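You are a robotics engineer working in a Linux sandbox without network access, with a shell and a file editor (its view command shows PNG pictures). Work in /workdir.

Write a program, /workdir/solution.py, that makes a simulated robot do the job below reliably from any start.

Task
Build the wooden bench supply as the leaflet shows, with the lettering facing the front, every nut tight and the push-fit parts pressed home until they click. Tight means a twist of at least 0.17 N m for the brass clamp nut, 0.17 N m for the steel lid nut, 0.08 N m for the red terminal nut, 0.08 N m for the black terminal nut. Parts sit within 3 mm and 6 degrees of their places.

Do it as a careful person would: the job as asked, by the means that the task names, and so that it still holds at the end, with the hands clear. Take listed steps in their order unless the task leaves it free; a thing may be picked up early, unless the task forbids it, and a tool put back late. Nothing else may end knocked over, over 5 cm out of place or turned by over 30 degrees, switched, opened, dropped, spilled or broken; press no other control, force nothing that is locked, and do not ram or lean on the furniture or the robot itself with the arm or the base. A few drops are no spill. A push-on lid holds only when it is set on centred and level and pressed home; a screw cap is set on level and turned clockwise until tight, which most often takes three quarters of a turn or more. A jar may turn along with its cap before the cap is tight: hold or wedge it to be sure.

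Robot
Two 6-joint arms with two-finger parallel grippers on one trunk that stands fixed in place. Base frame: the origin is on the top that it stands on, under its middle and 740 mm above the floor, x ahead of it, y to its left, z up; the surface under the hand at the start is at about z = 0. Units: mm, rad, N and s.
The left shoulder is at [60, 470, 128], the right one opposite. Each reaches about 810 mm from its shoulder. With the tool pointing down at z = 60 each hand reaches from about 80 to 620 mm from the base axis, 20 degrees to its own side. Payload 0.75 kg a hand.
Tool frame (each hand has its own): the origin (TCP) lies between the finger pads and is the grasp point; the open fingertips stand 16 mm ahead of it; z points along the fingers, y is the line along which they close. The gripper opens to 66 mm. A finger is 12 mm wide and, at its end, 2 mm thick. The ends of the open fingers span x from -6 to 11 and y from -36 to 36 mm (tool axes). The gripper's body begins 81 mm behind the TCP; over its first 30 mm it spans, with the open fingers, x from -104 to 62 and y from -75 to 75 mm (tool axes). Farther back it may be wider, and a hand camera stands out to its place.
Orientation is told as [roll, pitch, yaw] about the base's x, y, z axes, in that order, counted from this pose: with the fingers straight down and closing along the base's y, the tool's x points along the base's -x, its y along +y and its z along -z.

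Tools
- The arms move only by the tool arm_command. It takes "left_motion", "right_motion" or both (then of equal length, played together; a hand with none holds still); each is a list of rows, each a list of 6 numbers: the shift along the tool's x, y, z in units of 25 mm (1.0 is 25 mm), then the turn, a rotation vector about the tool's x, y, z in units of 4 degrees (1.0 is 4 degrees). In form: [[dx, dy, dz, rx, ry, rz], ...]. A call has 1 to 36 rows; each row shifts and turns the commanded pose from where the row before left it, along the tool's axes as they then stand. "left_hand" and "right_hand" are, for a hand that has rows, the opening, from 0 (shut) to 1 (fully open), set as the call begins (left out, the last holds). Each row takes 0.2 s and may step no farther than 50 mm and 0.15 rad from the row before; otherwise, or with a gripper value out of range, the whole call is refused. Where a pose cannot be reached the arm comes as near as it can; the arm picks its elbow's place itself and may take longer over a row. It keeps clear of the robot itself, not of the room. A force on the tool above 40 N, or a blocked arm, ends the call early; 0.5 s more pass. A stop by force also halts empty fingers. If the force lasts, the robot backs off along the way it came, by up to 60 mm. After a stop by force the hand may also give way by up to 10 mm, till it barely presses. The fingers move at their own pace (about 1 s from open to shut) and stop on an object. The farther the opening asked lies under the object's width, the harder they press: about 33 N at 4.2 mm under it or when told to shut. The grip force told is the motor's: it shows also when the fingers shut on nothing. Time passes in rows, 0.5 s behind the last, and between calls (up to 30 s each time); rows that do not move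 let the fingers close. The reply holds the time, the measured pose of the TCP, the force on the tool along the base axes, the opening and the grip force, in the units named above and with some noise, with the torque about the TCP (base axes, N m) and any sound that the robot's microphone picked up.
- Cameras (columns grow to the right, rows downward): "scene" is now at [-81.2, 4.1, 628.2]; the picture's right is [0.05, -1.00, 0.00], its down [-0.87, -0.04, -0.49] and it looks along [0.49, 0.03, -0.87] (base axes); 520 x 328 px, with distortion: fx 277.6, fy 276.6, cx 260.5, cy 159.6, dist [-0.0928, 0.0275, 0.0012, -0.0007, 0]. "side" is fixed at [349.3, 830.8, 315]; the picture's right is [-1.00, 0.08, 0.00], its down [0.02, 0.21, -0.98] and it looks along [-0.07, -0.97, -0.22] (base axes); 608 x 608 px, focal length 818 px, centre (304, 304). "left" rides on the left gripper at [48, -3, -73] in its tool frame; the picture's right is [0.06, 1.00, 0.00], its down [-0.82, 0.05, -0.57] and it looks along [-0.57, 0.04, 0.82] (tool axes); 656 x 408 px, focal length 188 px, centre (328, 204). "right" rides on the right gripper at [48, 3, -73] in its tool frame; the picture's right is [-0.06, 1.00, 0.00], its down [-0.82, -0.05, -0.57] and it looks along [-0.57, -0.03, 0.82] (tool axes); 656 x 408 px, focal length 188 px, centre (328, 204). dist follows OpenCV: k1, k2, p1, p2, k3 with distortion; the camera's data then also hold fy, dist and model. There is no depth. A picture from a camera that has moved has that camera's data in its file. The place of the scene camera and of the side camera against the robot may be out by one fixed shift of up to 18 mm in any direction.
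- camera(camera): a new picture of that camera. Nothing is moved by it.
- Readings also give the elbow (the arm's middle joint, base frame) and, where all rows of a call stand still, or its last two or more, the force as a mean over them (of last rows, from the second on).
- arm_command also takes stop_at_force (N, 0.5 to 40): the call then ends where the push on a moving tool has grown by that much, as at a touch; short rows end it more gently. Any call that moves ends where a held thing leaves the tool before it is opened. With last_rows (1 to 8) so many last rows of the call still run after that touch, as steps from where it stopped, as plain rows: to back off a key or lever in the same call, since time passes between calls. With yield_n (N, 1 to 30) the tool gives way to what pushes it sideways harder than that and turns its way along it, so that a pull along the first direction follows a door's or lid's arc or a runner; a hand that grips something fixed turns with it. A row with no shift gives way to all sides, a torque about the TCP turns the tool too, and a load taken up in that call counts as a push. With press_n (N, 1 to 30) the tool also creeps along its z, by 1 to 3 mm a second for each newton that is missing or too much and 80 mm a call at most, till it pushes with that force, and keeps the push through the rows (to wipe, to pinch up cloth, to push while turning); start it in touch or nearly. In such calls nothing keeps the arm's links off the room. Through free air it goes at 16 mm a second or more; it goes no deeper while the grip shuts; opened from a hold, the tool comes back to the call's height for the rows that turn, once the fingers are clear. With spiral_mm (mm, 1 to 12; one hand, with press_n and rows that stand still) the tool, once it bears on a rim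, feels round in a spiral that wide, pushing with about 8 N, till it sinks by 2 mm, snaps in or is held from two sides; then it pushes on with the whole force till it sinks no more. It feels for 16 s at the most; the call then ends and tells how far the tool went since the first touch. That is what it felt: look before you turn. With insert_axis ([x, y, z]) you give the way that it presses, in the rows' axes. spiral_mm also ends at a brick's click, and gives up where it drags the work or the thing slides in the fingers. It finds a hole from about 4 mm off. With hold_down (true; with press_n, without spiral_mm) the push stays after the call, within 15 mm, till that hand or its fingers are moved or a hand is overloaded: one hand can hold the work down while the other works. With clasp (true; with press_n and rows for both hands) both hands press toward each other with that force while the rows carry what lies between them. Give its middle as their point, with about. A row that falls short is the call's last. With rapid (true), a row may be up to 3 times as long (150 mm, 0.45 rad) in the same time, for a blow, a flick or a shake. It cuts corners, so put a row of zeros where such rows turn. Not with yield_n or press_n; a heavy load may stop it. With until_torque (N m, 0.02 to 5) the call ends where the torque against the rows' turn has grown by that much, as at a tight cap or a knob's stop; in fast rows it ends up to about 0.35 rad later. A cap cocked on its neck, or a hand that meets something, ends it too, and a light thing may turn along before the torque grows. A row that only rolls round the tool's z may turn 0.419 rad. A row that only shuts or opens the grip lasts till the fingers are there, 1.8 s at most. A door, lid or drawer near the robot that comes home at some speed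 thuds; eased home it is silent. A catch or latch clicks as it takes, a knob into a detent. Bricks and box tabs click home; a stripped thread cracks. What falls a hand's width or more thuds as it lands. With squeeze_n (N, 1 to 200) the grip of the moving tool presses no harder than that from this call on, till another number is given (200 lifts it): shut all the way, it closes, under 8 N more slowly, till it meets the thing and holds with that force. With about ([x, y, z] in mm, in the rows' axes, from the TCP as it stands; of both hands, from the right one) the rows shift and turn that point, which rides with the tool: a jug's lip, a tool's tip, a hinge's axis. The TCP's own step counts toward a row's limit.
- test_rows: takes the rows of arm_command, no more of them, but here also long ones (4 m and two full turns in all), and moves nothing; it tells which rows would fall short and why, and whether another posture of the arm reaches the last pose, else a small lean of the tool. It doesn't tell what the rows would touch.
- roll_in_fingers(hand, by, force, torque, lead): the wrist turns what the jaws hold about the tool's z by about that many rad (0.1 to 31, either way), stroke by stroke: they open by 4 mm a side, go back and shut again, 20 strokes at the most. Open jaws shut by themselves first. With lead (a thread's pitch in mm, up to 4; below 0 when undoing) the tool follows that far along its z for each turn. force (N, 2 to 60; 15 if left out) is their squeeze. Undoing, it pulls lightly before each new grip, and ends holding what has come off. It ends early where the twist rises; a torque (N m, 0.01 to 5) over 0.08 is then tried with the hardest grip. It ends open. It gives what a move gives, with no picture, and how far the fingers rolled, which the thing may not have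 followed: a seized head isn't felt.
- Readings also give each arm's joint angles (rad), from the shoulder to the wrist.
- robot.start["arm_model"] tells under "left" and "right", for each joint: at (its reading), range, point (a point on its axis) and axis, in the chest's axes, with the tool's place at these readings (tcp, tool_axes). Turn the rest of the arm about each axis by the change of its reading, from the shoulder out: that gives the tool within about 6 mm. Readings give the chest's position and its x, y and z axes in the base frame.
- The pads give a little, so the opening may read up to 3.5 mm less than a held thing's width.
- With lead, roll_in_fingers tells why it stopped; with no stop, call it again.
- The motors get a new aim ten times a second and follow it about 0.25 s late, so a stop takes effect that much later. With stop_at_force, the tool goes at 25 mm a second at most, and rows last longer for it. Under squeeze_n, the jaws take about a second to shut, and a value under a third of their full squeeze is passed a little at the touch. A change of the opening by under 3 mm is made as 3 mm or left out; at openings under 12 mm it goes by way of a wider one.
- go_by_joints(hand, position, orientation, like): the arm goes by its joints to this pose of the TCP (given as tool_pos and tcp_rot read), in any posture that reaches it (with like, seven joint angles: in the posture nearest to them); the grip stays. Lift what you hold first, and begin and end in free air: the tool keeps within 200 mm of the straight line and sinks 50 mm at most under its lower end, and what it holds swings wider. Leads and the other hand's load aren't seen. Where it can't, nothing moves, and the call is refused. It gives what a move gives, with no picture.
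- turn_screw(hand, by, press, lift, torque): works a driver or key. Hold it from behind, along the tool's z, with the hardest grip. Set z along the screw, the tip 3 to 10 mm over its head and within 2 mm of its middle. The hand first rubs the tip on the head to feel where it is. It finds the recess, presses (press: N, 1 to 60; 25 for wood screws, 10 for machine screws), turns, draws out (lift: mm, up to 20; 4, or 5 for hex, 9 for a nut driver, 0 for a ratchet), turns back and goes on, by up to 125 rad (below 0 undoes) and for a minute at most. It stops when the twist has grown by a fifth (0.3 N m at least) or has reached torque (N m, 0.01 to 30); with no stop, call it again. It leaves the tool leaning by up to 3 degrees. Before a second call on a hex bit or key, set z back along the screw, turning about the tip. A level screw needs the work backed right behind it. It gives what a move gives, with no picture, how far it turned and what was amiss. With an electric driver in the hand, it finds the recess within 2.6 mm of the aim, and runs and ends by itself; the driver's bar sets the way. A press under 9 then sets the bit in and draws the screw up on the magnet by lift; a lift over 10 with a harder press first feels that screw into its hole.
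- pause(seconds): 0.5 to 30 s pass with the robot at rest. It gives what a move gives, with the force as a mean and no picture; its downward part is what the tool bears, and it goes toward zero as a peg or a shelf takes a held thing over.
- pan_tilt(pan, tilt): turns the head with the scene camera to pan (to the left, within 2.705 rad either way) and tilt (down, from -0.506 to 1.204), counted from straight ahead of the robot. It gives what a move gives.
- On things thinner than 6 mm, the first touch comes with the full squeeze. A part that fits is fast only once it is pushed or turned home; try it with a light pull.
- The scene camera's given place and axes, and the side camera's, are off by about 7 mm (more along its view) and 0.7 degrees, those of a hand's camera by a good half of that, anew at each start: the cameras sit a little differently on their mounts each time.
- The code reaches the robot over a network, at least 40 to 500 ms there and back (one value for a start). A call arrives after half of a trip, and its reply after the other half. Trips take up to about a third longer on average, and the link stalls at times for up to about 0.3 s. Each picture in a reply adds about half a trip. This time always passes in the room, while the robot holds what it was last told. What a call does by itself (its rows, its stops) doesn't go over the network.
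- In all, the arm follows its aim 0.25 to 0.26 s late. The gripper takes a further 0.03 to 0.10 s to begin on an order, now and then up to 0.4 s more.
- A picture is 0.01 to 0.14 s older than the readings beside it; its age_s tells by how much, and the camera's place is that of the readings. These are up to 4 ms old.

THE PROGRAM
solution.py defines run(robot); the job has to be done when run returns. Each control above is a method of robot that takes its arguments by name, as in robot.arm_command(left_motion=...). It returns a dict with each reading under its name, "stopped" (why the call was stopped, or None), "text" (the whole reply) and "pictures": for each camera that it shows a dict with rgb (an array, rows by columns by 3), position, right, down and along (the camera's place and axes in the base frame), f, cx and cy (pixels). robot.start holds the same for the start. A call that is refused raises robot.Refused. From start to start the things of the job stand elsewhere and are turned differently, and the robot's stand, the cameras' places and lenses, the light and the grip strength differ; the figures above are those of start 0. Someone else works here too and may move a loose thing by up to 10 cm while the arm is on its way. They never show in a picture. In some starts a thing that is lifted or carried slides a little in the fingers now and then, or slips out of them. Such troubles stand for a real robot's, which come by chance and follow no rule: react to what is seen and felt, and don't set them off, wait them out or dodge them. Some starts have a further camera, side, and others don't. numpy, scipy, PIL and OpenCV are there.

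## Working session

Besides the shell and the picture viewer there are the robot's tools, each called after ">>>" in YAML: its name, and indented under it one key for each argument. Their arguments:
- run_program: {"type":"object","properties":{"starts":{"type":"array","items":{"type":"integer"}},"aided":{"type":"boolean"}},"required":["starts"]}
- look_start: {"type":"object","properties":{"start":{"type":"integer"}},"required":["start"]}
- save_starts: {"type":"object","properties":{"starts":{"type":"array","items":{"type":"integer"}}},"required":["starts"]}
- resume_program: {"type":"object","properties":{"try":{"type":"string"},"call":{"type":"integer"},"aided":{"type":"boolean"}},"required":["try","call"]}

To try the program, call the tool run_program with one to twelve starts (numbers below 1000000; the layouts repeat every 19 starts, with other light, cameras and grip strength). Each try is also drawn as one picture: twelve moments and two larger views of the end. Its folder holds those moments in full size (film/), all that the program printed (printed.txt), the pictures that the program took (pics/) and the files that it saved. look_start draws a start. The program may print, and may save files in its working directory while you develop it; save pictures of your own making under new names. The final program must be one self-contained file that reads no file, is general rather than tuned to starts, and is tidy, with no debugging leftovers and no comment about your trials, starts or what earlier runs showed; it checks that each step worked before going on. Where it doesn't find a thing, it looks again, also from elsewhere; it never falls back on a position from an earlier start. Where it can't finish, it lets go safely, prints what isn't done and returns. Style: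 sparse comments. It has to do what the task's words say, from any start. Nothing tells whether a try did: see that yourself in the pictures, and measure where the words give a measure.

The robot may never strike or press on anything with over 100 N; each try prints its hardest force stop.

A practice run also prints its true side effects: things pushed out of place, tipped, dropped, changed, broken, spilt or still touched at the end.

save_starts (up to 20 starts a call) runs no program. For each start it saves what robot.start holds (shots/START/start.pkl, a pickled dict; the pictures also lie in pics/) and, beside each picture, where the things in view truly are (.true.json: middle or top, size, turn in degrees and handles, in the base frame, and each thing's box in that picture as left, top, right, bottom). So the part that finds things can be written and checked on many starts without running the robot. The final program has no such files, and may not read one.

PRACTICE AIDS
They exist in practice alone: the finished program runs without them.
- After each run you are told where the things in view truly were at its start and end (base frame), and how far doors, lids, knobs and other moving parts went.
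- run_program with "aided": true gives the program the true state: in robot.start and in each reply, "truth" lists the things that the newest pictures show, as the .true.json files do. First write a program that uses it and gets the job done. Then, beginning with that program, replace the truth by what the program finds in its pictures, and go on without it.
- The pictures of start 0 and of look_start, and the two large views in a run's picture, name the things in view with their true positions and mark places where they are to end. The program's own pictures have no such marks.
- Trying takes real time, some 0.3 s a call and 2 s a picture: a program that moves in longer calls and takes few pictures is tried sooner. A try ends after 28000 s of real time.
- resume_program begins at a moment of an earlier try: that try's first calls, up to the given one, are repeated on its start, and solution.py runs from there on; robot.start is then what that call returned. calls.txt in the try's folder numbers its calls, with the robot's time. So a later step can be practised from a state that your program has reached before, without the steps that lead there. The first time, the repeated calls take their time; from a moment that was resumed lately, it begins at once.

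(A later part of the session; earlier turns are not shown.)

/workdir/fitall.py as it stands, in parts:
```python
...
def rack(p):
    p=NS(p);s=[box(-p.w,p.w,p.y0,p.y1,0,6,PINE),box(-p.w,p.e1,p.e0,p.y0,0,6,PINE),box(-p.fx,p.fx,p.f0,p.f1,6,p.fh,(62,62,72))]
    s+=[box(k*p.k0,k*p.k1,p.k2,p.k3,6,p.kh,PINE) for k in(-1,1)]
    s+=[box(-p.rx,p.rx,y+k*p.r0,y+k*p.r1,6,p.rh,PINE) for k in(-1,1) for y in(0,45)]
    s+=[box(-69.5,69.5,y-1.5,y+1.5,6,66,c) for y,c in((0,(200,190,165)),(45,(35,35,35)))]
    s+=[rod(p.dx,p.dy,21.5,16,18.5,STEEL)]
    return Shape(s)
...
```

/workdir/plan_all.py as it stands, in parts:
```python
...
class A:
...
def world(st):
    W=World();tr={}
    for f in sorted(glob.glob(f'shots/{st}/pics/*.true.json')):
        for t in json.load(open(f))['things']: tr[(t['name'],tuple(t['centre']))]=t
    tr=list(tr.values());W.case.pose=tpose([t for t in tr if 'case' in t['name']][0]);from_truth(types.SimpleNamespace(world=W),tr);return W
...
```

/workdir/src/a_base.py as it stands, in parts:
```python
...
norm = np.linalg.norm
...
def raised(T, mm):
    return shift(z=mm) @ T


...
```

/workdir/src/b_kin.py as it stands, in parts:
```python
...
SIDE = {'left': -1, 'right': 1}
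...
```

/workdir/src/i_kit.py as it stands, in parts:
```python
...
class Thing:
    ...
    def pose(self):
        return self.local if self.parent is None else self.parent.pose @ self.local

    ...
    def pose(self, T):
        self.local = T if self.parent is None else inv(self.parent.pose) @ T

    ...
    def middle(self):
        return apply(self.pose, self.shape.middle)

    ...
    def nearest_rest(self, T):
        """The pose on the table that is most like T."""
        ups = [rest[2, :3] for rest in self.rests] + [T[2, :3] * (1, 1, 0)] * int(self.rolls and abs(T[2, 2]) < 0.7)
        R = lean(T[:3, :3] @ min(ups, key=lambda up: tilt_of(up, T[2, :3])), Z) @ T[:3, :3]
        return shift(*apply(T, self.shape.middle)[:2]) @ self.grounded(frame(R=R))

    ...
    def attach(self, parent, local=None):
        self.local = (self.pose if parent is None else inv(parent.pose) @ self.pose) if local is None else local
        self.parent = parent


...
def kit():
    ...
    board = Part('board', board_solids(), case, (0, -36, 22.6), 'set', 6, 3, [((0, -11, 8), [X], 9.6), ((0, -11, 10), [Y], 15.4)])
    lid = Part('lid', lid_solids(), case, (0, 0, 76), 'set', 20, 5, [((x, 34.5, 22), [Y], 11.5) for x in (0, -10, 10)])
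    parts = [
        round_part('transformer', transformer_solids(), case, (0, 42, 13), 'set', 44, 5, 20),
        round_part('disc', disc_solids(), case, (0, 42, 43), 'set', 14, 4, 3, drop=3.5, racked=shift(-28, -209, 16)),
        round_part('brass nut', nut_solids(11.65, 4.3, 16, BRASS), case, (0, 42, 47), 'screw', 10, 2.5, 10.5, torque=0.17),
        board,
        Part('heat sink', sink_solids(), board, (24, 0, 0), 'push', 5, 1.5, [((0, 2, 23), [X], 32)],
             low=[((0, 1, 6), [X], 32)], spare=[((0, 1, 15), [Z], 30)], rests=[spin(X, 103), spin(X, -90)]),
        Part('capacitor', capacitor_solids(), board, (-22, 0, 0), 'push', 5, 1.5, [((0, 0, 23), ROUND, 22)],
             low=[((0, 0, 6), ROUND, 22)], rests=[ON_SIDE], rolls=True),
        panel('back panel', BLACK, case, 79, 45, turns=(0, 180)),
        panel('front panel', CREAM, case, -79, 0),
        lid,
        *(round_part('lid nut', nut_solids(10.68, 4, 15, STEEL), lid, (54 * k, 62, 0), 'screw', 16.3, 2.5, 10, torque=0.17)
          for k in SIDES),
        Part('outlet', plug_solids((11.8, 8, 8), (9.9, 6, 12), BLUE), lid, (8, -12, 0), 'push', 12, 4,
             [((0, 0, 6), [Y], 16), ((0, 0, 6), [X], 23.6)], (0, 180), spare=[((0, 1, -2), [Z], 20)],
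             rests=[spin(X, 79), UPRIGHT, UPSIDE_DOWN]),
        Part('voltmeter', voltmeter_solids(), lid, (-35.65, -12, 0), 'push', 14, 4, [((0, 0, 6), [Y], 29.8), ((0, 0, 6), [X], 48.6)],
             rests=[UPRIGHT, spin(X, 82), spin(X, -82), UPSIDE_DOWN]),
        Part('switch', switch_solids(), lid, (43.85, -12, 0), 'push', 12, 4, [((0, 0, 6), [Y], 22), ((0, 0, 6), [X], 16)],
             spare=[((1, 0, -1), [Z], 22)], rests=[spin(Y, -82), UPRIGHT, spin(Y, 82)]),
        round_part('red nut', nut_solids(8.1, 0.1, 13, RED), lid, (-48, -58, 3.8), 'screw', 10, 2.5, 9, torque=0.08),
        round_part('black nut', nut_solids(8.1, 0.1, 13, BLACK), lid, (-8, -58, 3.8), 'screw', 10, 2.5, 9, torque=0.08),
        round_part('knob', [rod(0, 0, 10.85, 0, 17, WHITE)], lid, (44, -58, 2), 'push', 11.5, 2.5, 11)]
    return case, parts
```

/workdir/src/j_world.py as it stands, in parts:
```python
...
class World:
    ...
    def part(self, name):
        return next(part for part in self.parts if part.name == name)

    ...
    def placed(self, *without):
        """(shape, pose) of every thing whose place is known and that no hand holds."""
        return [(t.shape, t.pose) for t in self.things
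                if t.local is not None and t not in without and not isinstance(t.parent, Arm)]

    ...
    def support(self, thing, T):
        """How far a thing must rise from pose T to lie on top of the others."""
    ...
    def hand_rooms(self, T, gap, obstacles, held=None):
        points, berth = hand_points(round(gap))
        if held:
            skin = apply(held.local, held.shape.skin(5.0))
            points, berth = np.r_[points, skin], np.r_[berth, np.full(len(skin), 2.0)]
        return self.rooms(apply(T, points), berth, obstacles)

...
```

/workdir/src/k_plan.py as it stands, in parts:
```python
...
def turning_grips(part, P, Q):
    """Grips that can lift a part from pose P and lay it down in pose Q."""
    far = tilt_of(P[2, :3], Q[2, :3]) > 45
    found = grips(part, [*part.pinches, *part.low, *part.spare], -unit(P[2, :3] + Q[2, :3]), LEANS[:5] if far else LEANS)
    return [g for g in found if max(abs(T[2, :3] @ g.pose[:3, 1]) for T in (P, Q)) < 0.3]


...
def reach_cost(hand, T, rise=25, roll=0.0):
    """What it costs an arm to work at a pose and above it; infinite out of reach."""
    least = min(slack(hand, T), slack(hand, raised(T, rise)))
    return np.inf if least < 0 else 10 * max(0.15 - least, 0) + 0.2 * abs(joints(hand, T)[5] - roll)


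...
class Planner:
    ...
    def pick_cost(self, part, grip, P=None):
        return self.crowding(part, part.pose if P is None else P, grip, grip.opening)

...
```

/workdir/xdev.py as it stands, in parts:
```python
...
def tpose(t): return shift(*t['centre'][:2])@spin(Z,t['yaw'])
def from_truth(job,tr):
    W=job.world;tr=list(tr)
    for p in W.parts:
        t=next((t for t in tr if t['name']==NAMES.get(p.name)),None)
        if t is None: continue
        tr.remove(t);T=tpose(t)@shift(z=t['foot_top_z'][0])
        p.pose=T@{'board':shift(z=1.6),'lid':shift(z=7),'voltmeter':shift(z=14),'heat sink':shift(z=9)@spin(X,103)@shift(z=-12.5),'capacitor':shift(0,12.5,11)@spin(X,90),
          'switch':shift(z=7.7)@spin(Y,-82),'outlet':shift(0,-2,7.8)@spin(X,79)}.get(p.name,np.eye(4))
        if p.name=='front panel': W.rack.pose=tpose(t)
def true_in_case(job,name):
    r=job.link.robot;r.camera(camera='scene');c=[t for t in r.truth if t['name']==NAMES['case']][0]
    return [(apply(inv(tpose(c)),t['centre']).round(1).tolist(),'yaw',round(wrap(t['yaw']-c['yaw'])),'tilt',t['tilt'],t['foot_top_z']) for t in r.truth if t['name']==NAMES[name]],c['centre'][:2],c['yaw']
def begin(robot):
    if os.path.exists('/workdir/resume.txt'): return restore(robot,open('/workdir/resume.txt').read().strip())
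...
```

```bash
cd /workdir; cat > t.py <<'E'
from plan_all import *
for st,n in((0,'outlet'),(17,'heat sink')):
    W=world(st);P=Planner(W,[A(h) for h in SIDE]);p=W.part(n)
    for q in W.parts:
        if q is p: break
        q.attach(q.host,q.seat)
    print(p.pose.round(2),p.middle,[ (t.name,t.middle.round()) for t in W.things if t.local is not None and norm(t.middle-p.middle)<130])
    for g in turning_grips(p,p.pose,p.pose):
        T=p.pose@g.pose
        if g.pose[2,1]>.9: print(g.pose[:3,1],round(g.cost,1),[float(round(reach_cost(h,T),1)) for h in SIDE],W.hand_rooms(T,g.opening,W.placed(p)).round(1),W.hand_rooms(T,g.opening,[(p.shape,p.pose)]).round(1),P.pick_cost(p,g))
E
python3 t.py
```

```text
[[ -0.9   0.1  -0.3 153.3]
 [ -0.4  -0.2   0.9 -72.1]
 [  0.    1.    0.2   5.8]
 [  0.    0.    0.    1. ]] [154.  -74.    5.4] [('board', array([242.,  -2.,  29.])), ('heat sink', array([241., -26.,  35.])), ('front panel', array([199.,   1.,  42.])), ('outlet', array([154., -74.,   5.]))]
[0. 0. 1.] 2.0 [inf, 0.2] [-1.7  8.7 18.3 18.3 18.3 18.3 18.3 18.3 18.3 13.2  8.7 18.3 18.3] [-1.7  6.1] inf
[0. 0. 1.] 2.7 [inf, 0.1] [-2.1  6.  18.3 18.3 18.3 18.3 18.3 18.3 18.3  6.4  1.9 18.3 18.3] [-2.1  6.1] inf
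[0. 0. 1.] 2.7 [inf, 0.2] [-2.5 15.9 18.3 18.3 18.3 18.3 18.3 15.9 18.3 18.3] [-2.5  6.1] inf
[0. 0. 1.] 3.4 [1.7, 0.1] [-2.4  2.7 18.3 18.3 18.3 18.3 18.3 18.3 18.3  0.2 -2.3 13.4 18.3] [-2.4  6.1] inf
[0. 0. 1.] 3.4 [inf, 0.2] [-3.2 18.  18.3 18.3 18.3 18.3 18.3 18.3 18.3] [-3.2  6.1] inf
[0. 0. 1.] 4.1 [1.0, 0.1] [-2.6 -6.3 18.3 17.7 17.1 18.3 18.3 18.3 18.3 -4.4 -7.2 18.3  0.8 18.3 18.3] [-2.6  6.1] inf
[0. 0. 1.] 4.1 [inf, 0.3] [-3.9 18.3 18.3 18.3 18.3 18.3 18.3 18.3] [-3.9  6.1] inf
[0. 0. 1.] 4.8 [0.4, 0.1] [-2.7 -7.3  4.3  2.7 10.3 18.3 12.7 18.3 14.3 -4.6 -8.1 18.3 -7.7 18.3 18.3] [-2.7  6.1] inf
[0. 0. 1.] 4.8 [inf, 0.4] [-4.4 18.3 18.3 18.3 18.3 18.3 18.3] [-4.4  6.1] inf
[0. 0. 1.] 5.5 [0.3, 0.1] [-2.8 -7.1 -9.5  1.2 -4.1 16.4  5.5 14.8  8.1 -4.9 -8.5 18.3  1.2 18.3 18.3] [-2.8  6.1] inf
[0. 0. 1.] 5.5 [inf, 0.4] [-4.8 18.3 18.3 18.3 18.3 18.3 18.3] [-4.8  6.1] inf
[0. 0. 1.] 6.2 [0.3, 0.1] [-2.8 -8.9 -7.6 -7.4 -9.6  7.8 -0.3 13.   4.5 -4.6 -7.8 18.3  7.  18.3 18.3] [-2.8  6.1] inf
[0. 0. 1.] 6.2 [inf, 0.5] [-5.1 18.3 18.3 18.3 18.3 18.3] [-5.1  6.1] inf
[[  1.   -0.   -0.1 452.1]
 [ -0.1  -0.2  -1.  242.1]
 [  0.    1.   -0.2  13.8]
 [  0.    0.    0.    1. ]] [451.  230.   11.1] [('heat sink', array([451., 230.,  11.])), ('capacitor', array([398., 322.,   7.])), ('back panel', array([528., 244.,  36.])), ('front panel', array([483., 244.,  36.])), ('lid nut', array([462., 109.,   8.])), ('rack', array([394., 244.,  11.]))]
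[0. 0. 1.] 2.1 [0.5, inf] [ 1.8 17.4 18.3 18.3  3.2 18.3 -2.6 18.3] [1.8 4.1] inf
[0. 0. 1.] 2.8 [0.5, inf] [ 1.4 10.8 18.3 18.3  8.9 18.3 -3.4 18.3] [1.4 3.8] inf
[0. 0. 1.] 2.8 [0.5, inf] [ 1.  18.3 18.3 10.6 -2.9 18.3 -3.2 18.3] [1.  3.7] inf
[0. 0. 1.] 3.5 [0.5, inf] [ 1.1 10.6 18.3 18.3 14.6 18.3 -3.3 18.3] [1.1 4. ] inf
[0. 0. 1.] 3.5 [0.5, inf] [ 0.3 18.3 18.3  1.5 -3.8 18.3 -3.3 18.3] [0.3 3.1] inf
[0. 0. 1.] 4.2 [0.4, inf] [ 0.9 11.  18.3 18.3 18.3 18.3 -3.3 18.3] [0.9 3.7] inf
[0. 0. 1.] 4.2 [0.5, inf] [-0.3 18.3 18.3 -4.5 -4.4 18.3 -3.1 18.3] [-0.3  2.5] inf
[0. 0. 1.] 4.9 [0.4, inf] [ 0.8 11.4 18.3 18.3 18.3 18.3 18.3 18.3 -3.5 18.3] [0.8 3. ] inf
[0. 0. 1.] 4.9 [0.5, inf] [-0.9 18.3 -4.  -4.3 18.3 -3.4 18.3] [-0.9  1.8] inf
[0. 0. 1.] 5.6 [0.4, inf] [ 0.7 11.6 18.3 18.3 18.3 18.3 18.3 18.3 -3.2 18.3] [0.7 2. ] inf
[0. 0. 1.] 5.6 [1.5, inf] [-1.3 18.3 -5.4 -4.5 18.3 -3.6 18.3] [-1.3  1.8] inf
[0. 0. 1.] 6.3 [0.3, inf] [ 0.8 14.8 18.3 18.3 18.3 18.3 18.3 -3.5 18.3] [0.8 1.9] inf
[0. 0. 1.] 6.3 [inf, inf] [-1.6 18.3 -5.9 -4.4 18.3 -3.2 18.3] [-1.6  1.8] inf
```

```bash
cd /workdir; sed -i 's/spare=\[((0, 1, -2)/spare=[((0, 3, -2)/; s/spare=\[((1, 0, -1)/spare=[((3, 0, -1)/; s/spare=\[((0, 1, 15)/spare=[((0, 3, 15)/' src/i_kit.py; python3 - <<'E'
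s=open('/workdir/xdev.py').read()
s=s.replace("        if p.name=='front panel': W.rack.pose=tpose(t)\n","""        if p.name=='front panel': W.rack.pose=tpose(t)
    for p in W.parts:
        if p.name in('heat sink','capacitor','switch','outlet') and p.local is not None:
            T=p.nearest_rest(p.pose);p.pose=raised(T,min(W.support(p,T),6))
""")
open('/workdir/xdev.py','w').write(s)
E
python3 plan_all.py 0 17
```

```text
0 strain 0 tran:l0 disc:l1 bras:l1 boar:l2 heat:Hl2 capa:Hl0 back:l1 fron:l0 lid:r0 lid :l0 lid :r0 outl:Sr5Ur3l2 volt:r2 swit:Ur3r2 knob:r1 13s
17 strain 22 -> 0 [-14. -21.   0.] tran:l0 disc:l1 bras:l0 boar:l1 heat:Sl5Hr2 capa:Hl2 back:l1 fron:l0 lid:r1 lid :l0 lid :Ul4r0 outl:Ul4l2 volt:r3 swit:Ur3r2 knob:r0 14s
```

```bash
cd /workdir && ls && wc -l src/*.py
```

```text
__pycache__
an1.py
an2.py
an3.py
ba0.py
build.py
cal.py
cal0.py
cols.py
cols2.py
dall.sh
data.py
det.py
dev.py
e1.py
e2.py
e3.py
e4.py
e5.py
e6.py
fing0.py
fing1.py
fitall.py
fitcase.py
fitcase2.py
geo.py
mont.py
pall.sh
pics
plan_all.py
plot.py
rec.py
res.sh
runs
shots
show.py
solution.py
src
src_old
start0
t.py
tools_truth.py
up.py
v
xdev.py
xlib.py
xskill.py
   81 src/a_base.py
   80 src/b_kin.py
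  110 src/c_shape.py
  199 src/d_view.py
  140 src/e_models.py
  119 src/f_find.py
  202 src/g_arm.py
  114 src/h_calib.py
  110 src/i_kit.py
   85 src/j_world.py
   84 src/j_zfind.py
  220 src/k_plan.py
  213 src/m_job.py
 1757 total
```

```bash
cd /workdir && cat src/a_base.py src/b_kin.py src/c_shape.py
```

```text
"""Builds the wooden bench supply with two arms, guided by the hand cameras."""
import copy
import functools
import itertools

import cv2
import numpy as np
from scipy.optimize import least_squares
from scipy.spatial.transform import Rotation

DEG = np.pi / 180
X, Y, Z = np.eye(3)
DOWN = np.diag([-1.0, 1.0, -1.0])
norm = np.linalg.norm


def unit(v):
    return np.asarray(v, float) / max(norm(v), 1e-9)


def rot(v):
    return cv2.Rodrigues(np.asarray(v, float))[0]


def rotvec(R):
    return Rotation.from_matrix(R[:3, :3]).as_rotvec()


def frame(p=(0, 0, 0), R=None):
    T = np.eye(4)
    T[:3, 3] = p
    if R is not None:
        T[:3, :3] = R[:3, :3]
    return T


def spin(axis, degrees):
    return frame(R=rot(np.asarray(axis, float) * degrees * DEG))


def shift(x=0.0, y=0.0, z=0.0):
    return frame((x, y, z))


def inv(T):
    return frame(-T[:3, :3].T @ T[:3, 3], T[:3, :3].T)


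def apply(T, points):
    return np.asarray(points, float) @ T[:3, :3].T + T[:3, 3]


def nudge(T, d):
    """Shifts and turns a pose about its own origin, in the outer frame's axes."""
    return frame(T[:3, 3] + d[:3], rot(d[3:]) @ T[:3, :3])


def gap6(A, B):
    """The nudge that takes pose A to pose B."""
    return np.r_[B[:3, 3] - A[:3, 3], rotvec(B[:3, :3] @ A[:3, :3].T)]


def raised(T, mm):
    return shift(z=mm) @ T


def wrap(a, period=360.0):
    return (a + period / 2) % period - period / 2


def heading(v):
    return np.arctan2(v[1], v[0]) / DEG


def tilt_of(v, axis=Z):
    return np.arccos(np.clip(unit(v) @ unit(axis), -1, 1)) / DEG


def lean(a, b):
    """The least rotation that takes direction a to direction b."""
    return rot(unit(np.cross(a, b)) * tilt_of(a, b) * DEG)
# ---------------------------------------------------------------- arm geometry

SIDE = {'left': -1, 'right': 1}
UPPER, CRANK, FORE, HAND = 305.94, 0.1974, 300.0, 199.8
JOINT_LOW = np.array([-3.05, -1.81, 0.035, -3.05, -1.83, -3.05])
JOINT_HIGH = np.array([3.05, 1.22, 3.10, 3.05, 2.199, 3.05])
STRETCHED = 0.6
ELBOW_OUT = {'left': 150.0, 'right': 25.0}


def shoulder(hand):
    return np.array([60.0, -470.0 * SIDE[hand], 128.0])


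def links(hand, q):
    """The frames behind each of the six joints; the last one is the tool's."""
    s = SIDE[hand]
    waist = frame(shoulder(hand), rot(Z * s * q[0]))
    upper = waist @ frame(R=rot(Y * q[1]))
    elbow = upper @ frame(UPPER * np.array([np.sin(CRANK), 0, np.cos(CRANK)]), rot(Y * q[2]))
    fore = elbow @ frame(Z * FORE, rot(Z * s * q[3]))
    wrist = fore @ frame(R=rot(Y * q[4]))
    return waist, upper, elbow, fore, wrist, wrist @ frame(Z * HAND, rot(Z * s * q[5]))


def forward(hand, q):
    return links(hand, q)[-1]


def joints(hand, T):
    """Joint angles of the elbow-up posture for a tool pose, or None beyond the arm's length."""
    s = SIDE[hand]
    w = T[:3, 3] - HAND * T[:3, 2] - shoulder(hand)
    d = norm(w)
    if not 60 < d < UPPER + FORE - 0.5:
        return None
    turn = np.arctan2(w[1], w[0])
    upper = np.arctan2(np.hypot(w[0], w[1]), w[2]) - np.arccos((UPPER ** 2 + d ** 2 - FORE ** 2) / (2 * UPPER * d))
    fore = upper + np.arccos((d ** 2 - UPPER ** 2 - FORE ** 2) / (2 * UPPER * FORE))
    W = (rot(Z * turn) @ rot(Y * fore)).T @ T[:3, :3]
    return np.array([s * turn, upper - CRANK, fore - upper + CRANK, s * np.arctan2(W[1, 2], W[0, 2]),
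                     np.arccos(np.clip(W[2, 2], -1, 1)), s * np.arctan2(W[2, 1], -W[2, 0])])


def elbow_room(hand, q):
    """How much farther the elbow may swing out, toward a wall beside the table."""
    return ELBOW_OUT[hand] + UPPER * np.sin(q[1] + CRANK) * np.sin(q[0])


def slack(hand, T):
    """How far a tool pose is from the arm's limits, in rad; below 0 it is out of reach."""
    q = joints(hand, T)
    if q is None:
        return -1.0
    return min((q - JOINT_LOW).min(), (JOINT_HIGH - q).min(), q[2] - STRETCHED, q[4] - 0.25, 1.7 - abs(q[3]),
               elbow_room(hand, q) / 100)


def jacobian(hand, q):
    """How each joint shifts and turns the tool."""
    frames = links(hand, q)
    axes = np.array([T[:3, k] for T, k in zip(frames, (2, 1, 1, 2, 1, 2))])
    axes[[0, 3, 5]] *= SIDE[hand]
    return np.c_[np.cross(axes, frames[-1][:3, 3] - np.array([T[:3, 3] for T in frames])), axes].T


def tool(p, yaw=0.0, pitch=0.0, roll=0.0):
    """A tool pose counted from fingers down, with the camera on the side away from the yaw."""
    return frame(p, rot(Z * yaw * DEG) @ rot(Y * pitch * DEG) @ rot(X * roll * DEG) @ DOWN)


def within_reach(hand, T):
    """Leans the tool outward or inward about its point until the arm can hold it there."""
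    out = unit(np.cross(T[:3, 3] - shoulder(hand), Z))
    for degrees in sorted(range(-58, 60, 2), key=abs):
        leaned = frame(T[:3, 3], rot(out * degrees * DEG) @ T[:3, :3])
        q = joints(hand, leaned)
        if q is not None and q[2] > STRETCHED and q[4] < JOINT_HIGH[4] - 0.03 and elbow_room(hand, q) > 0:
            return leaned
    return T
# ---------------------------------------------------------------- solid shapes

FILM = 0.004


class Solid:
    """A convex prism between two matching outlines; a decal is one of no thickness."""

    def __init__(self, low, high, colour, smooth=False, decal=False, weight=1.0):
        self.low, self.high = np.array(low, float), np.array(high, float)
        self.colour, self.smooth, self.decal, self.weight = colour, smooth, decal, weight

    def moved(self, T):
        return Solid(apply(T, self.low), apply(T, self.high), self.colour, self.smooth, self.decal, self.weight)


def prism(outline, z0, z1, colour, top=None, **kind):
    top = outline if top is None else top
    return Solid(np.c_[outline, np.full(len(outline), z0)], np.c_[top, np.full(len(top), z1)], colour, **kind)


def rectangle(x0, x1, y0, y1):
    return [(x0, y0), (x1, y0), (x1, y1), (x0, y1)]


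def circle(x, y, r, n=20):
    a = np.arange(n) * 2 * np.pi / n
    return np.c_[np.cos(a), np.sin(a)] * r * (1 + 3.3 / n ** 2) + (x, y)


def box(x0, x1, y0, y1, z0, z1, colour, **kind):
    return prism(rectangle(x0, x1, y0, y1), z0, z1, colour, **kind)


def rod(x, y, r, z0, z1, colour, top=None, n=20, **kind):
    return prism(circle(x, y, r, n), z0, z1, colour, circle(x, y, top or r, n), smooth=True, **kind)


def decal(outline, z, colour, layer=1, **kind):
    return prism(outline, z - FILM, z + layer * FILM, colour, decal=True, **kind)


class Shape:
    """A union of solids that rays can be cast at. A matt one shows no edges within one colour."""

    def __init__(self, solids, matt=False):
        self.solids, self.matt = solids, matt
        planes, edges, self.first = [], [], []
        for s in solids:
            n, k = len(s.low), len(planes)
            middle = (s.low.mean(0) + s.high.mean(0)) / 2
            up = np.cross(s.high - s.high.mean(0), np.roll(s.high, -1, 0) - s.high.mean(0)).sum(0)
            sides = np.cross(np.roll(s.high, -1, 0) - s.low, s.high - np.roll(s.low, -1, 0))
            down = np.cross(s.low - s.low.mean(0), np.roll(s.low, -1, 0) - s.low.mean(0)).sum(0)
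            for normal, point in zip([*sides, down, up], [*s.low, s.low[0], s.high[0]]):
                normal = unit(normal) * np.sign(normal @ (point - middle))
                planes.append([*normal, normal @ point, s.colour])
            self.first.append(k)
            for i in range(n):
                j = (i + 1) % n
                edges.append([*s.high[i], *s.high[j], k + (n + 1 if s.decal else i), k + n + 1, 0, s.weight])
                if not s.decal:
                    edges.append([*s.low[i], *s.low[j], k + i, k + n, 0, s.weight])
                    edges.append([*s.low[j], *s.high[j], k + i, k + j, s.smooth, s.weight])
        planes, edges = np.array(planes), np.array(edges)
        self.wire = edges[edges[:, 8] == 0, :6].reshape(-1, 2, 3)
        edges = edges[edges[:, 9] > 0]
        self.normal, self.offset, self.colour = planes[:, :3], planes[:, 3], planes[:, 4].astype(int)
        self.ends = edges[:, :6].reshape(-1, 2, 3)
        self.faces, self.smooth, self.edge_weight = edges[:, 6:8].astype(int), edges[:, 8] > 0, edges[:, 9]
        self.last = self.first[1:] + [len(planes)]
        corners = [np.r_[s.low, s.high] for s in solids]
        self.corners = np.vstack(corners)
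        self.middles = np.array([(c.min(0) + c.max(0)) / 2 for c in corners])
        self.radii = np.array([norm(c - m, axis=1).max() for c, m in zip(corners, self.middles)])
        self.middle = (self.corners.min(0) + self.corners.max(0)) / 2
        self.radius = norm(self.corners - self.middle, axis=1).max()

    def cast(self, origin, rays):
        """For each ray, how many ray lengths away the first face lies, and which face it is."""
        depth, face = np.full(len(rays), np.inf), np.full(len(rays), -1)
        to = self.middles - origin
        along = to @ (rays / norm(rays, axis=1)[:, None]).T
        near = ((to ** 2).sum(1) - self.radii ** 2)[:, None] < along ** 2
        room = self.offset - self.normal @ origin
        for k in np.flatnonzero(near.any(1)):
            i, a, b = np.flatnonzero(near[k]), self.first[k], self.last[k]
            slope = self.normal[a:b] @ rays[i].T + 1e-12
            t = room[a:b, None] / slope
            entry = np.where(slope < 0, t, -np.inf)
            enter = entry.max(0)
            hit = (enter < np.where(slope > 0, t, np.inf).min(0)) & (enter > 0) & (enter < depth[i])
            depth[i[hit]], face[i[hit]] = enter[hit], a + entry[:, hit].argmax(0)
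        return depth, face

    def distance(self, points, reach=25.0):
        """Each point's distance from the shape, up to reach; below 0 inside it."""
        out = np.full(len(points), reach)
        close = np.flatnonzero(norm(points - self.middle, axis=1) < self.radius + reach)
        near = norm(points[close] - self.middles[:, None], axis=2) < self.radii[:, None] + reach
        for k in np.flatnonzero(near.any(1)):
            i, a, b = close[near[k]], self.first[k], self.last[k]
            out[i] = np.minimum(out[i], (points[i] @ self.normal[a:b].T - self.offset[a:b]).max(1))
        return out

    @functools.lru_cache(None)
    def skin(self, spacing):
        """Points along the shape's edges."""
        points = np.vstack([np.linspace(a, b, int(norm(b - a) / spacing) + 2) for a, b in self.wire])
        return points[np.unique(np.rint(points / spacing * 1.5), axis=0, return_index=True)[1]]
```

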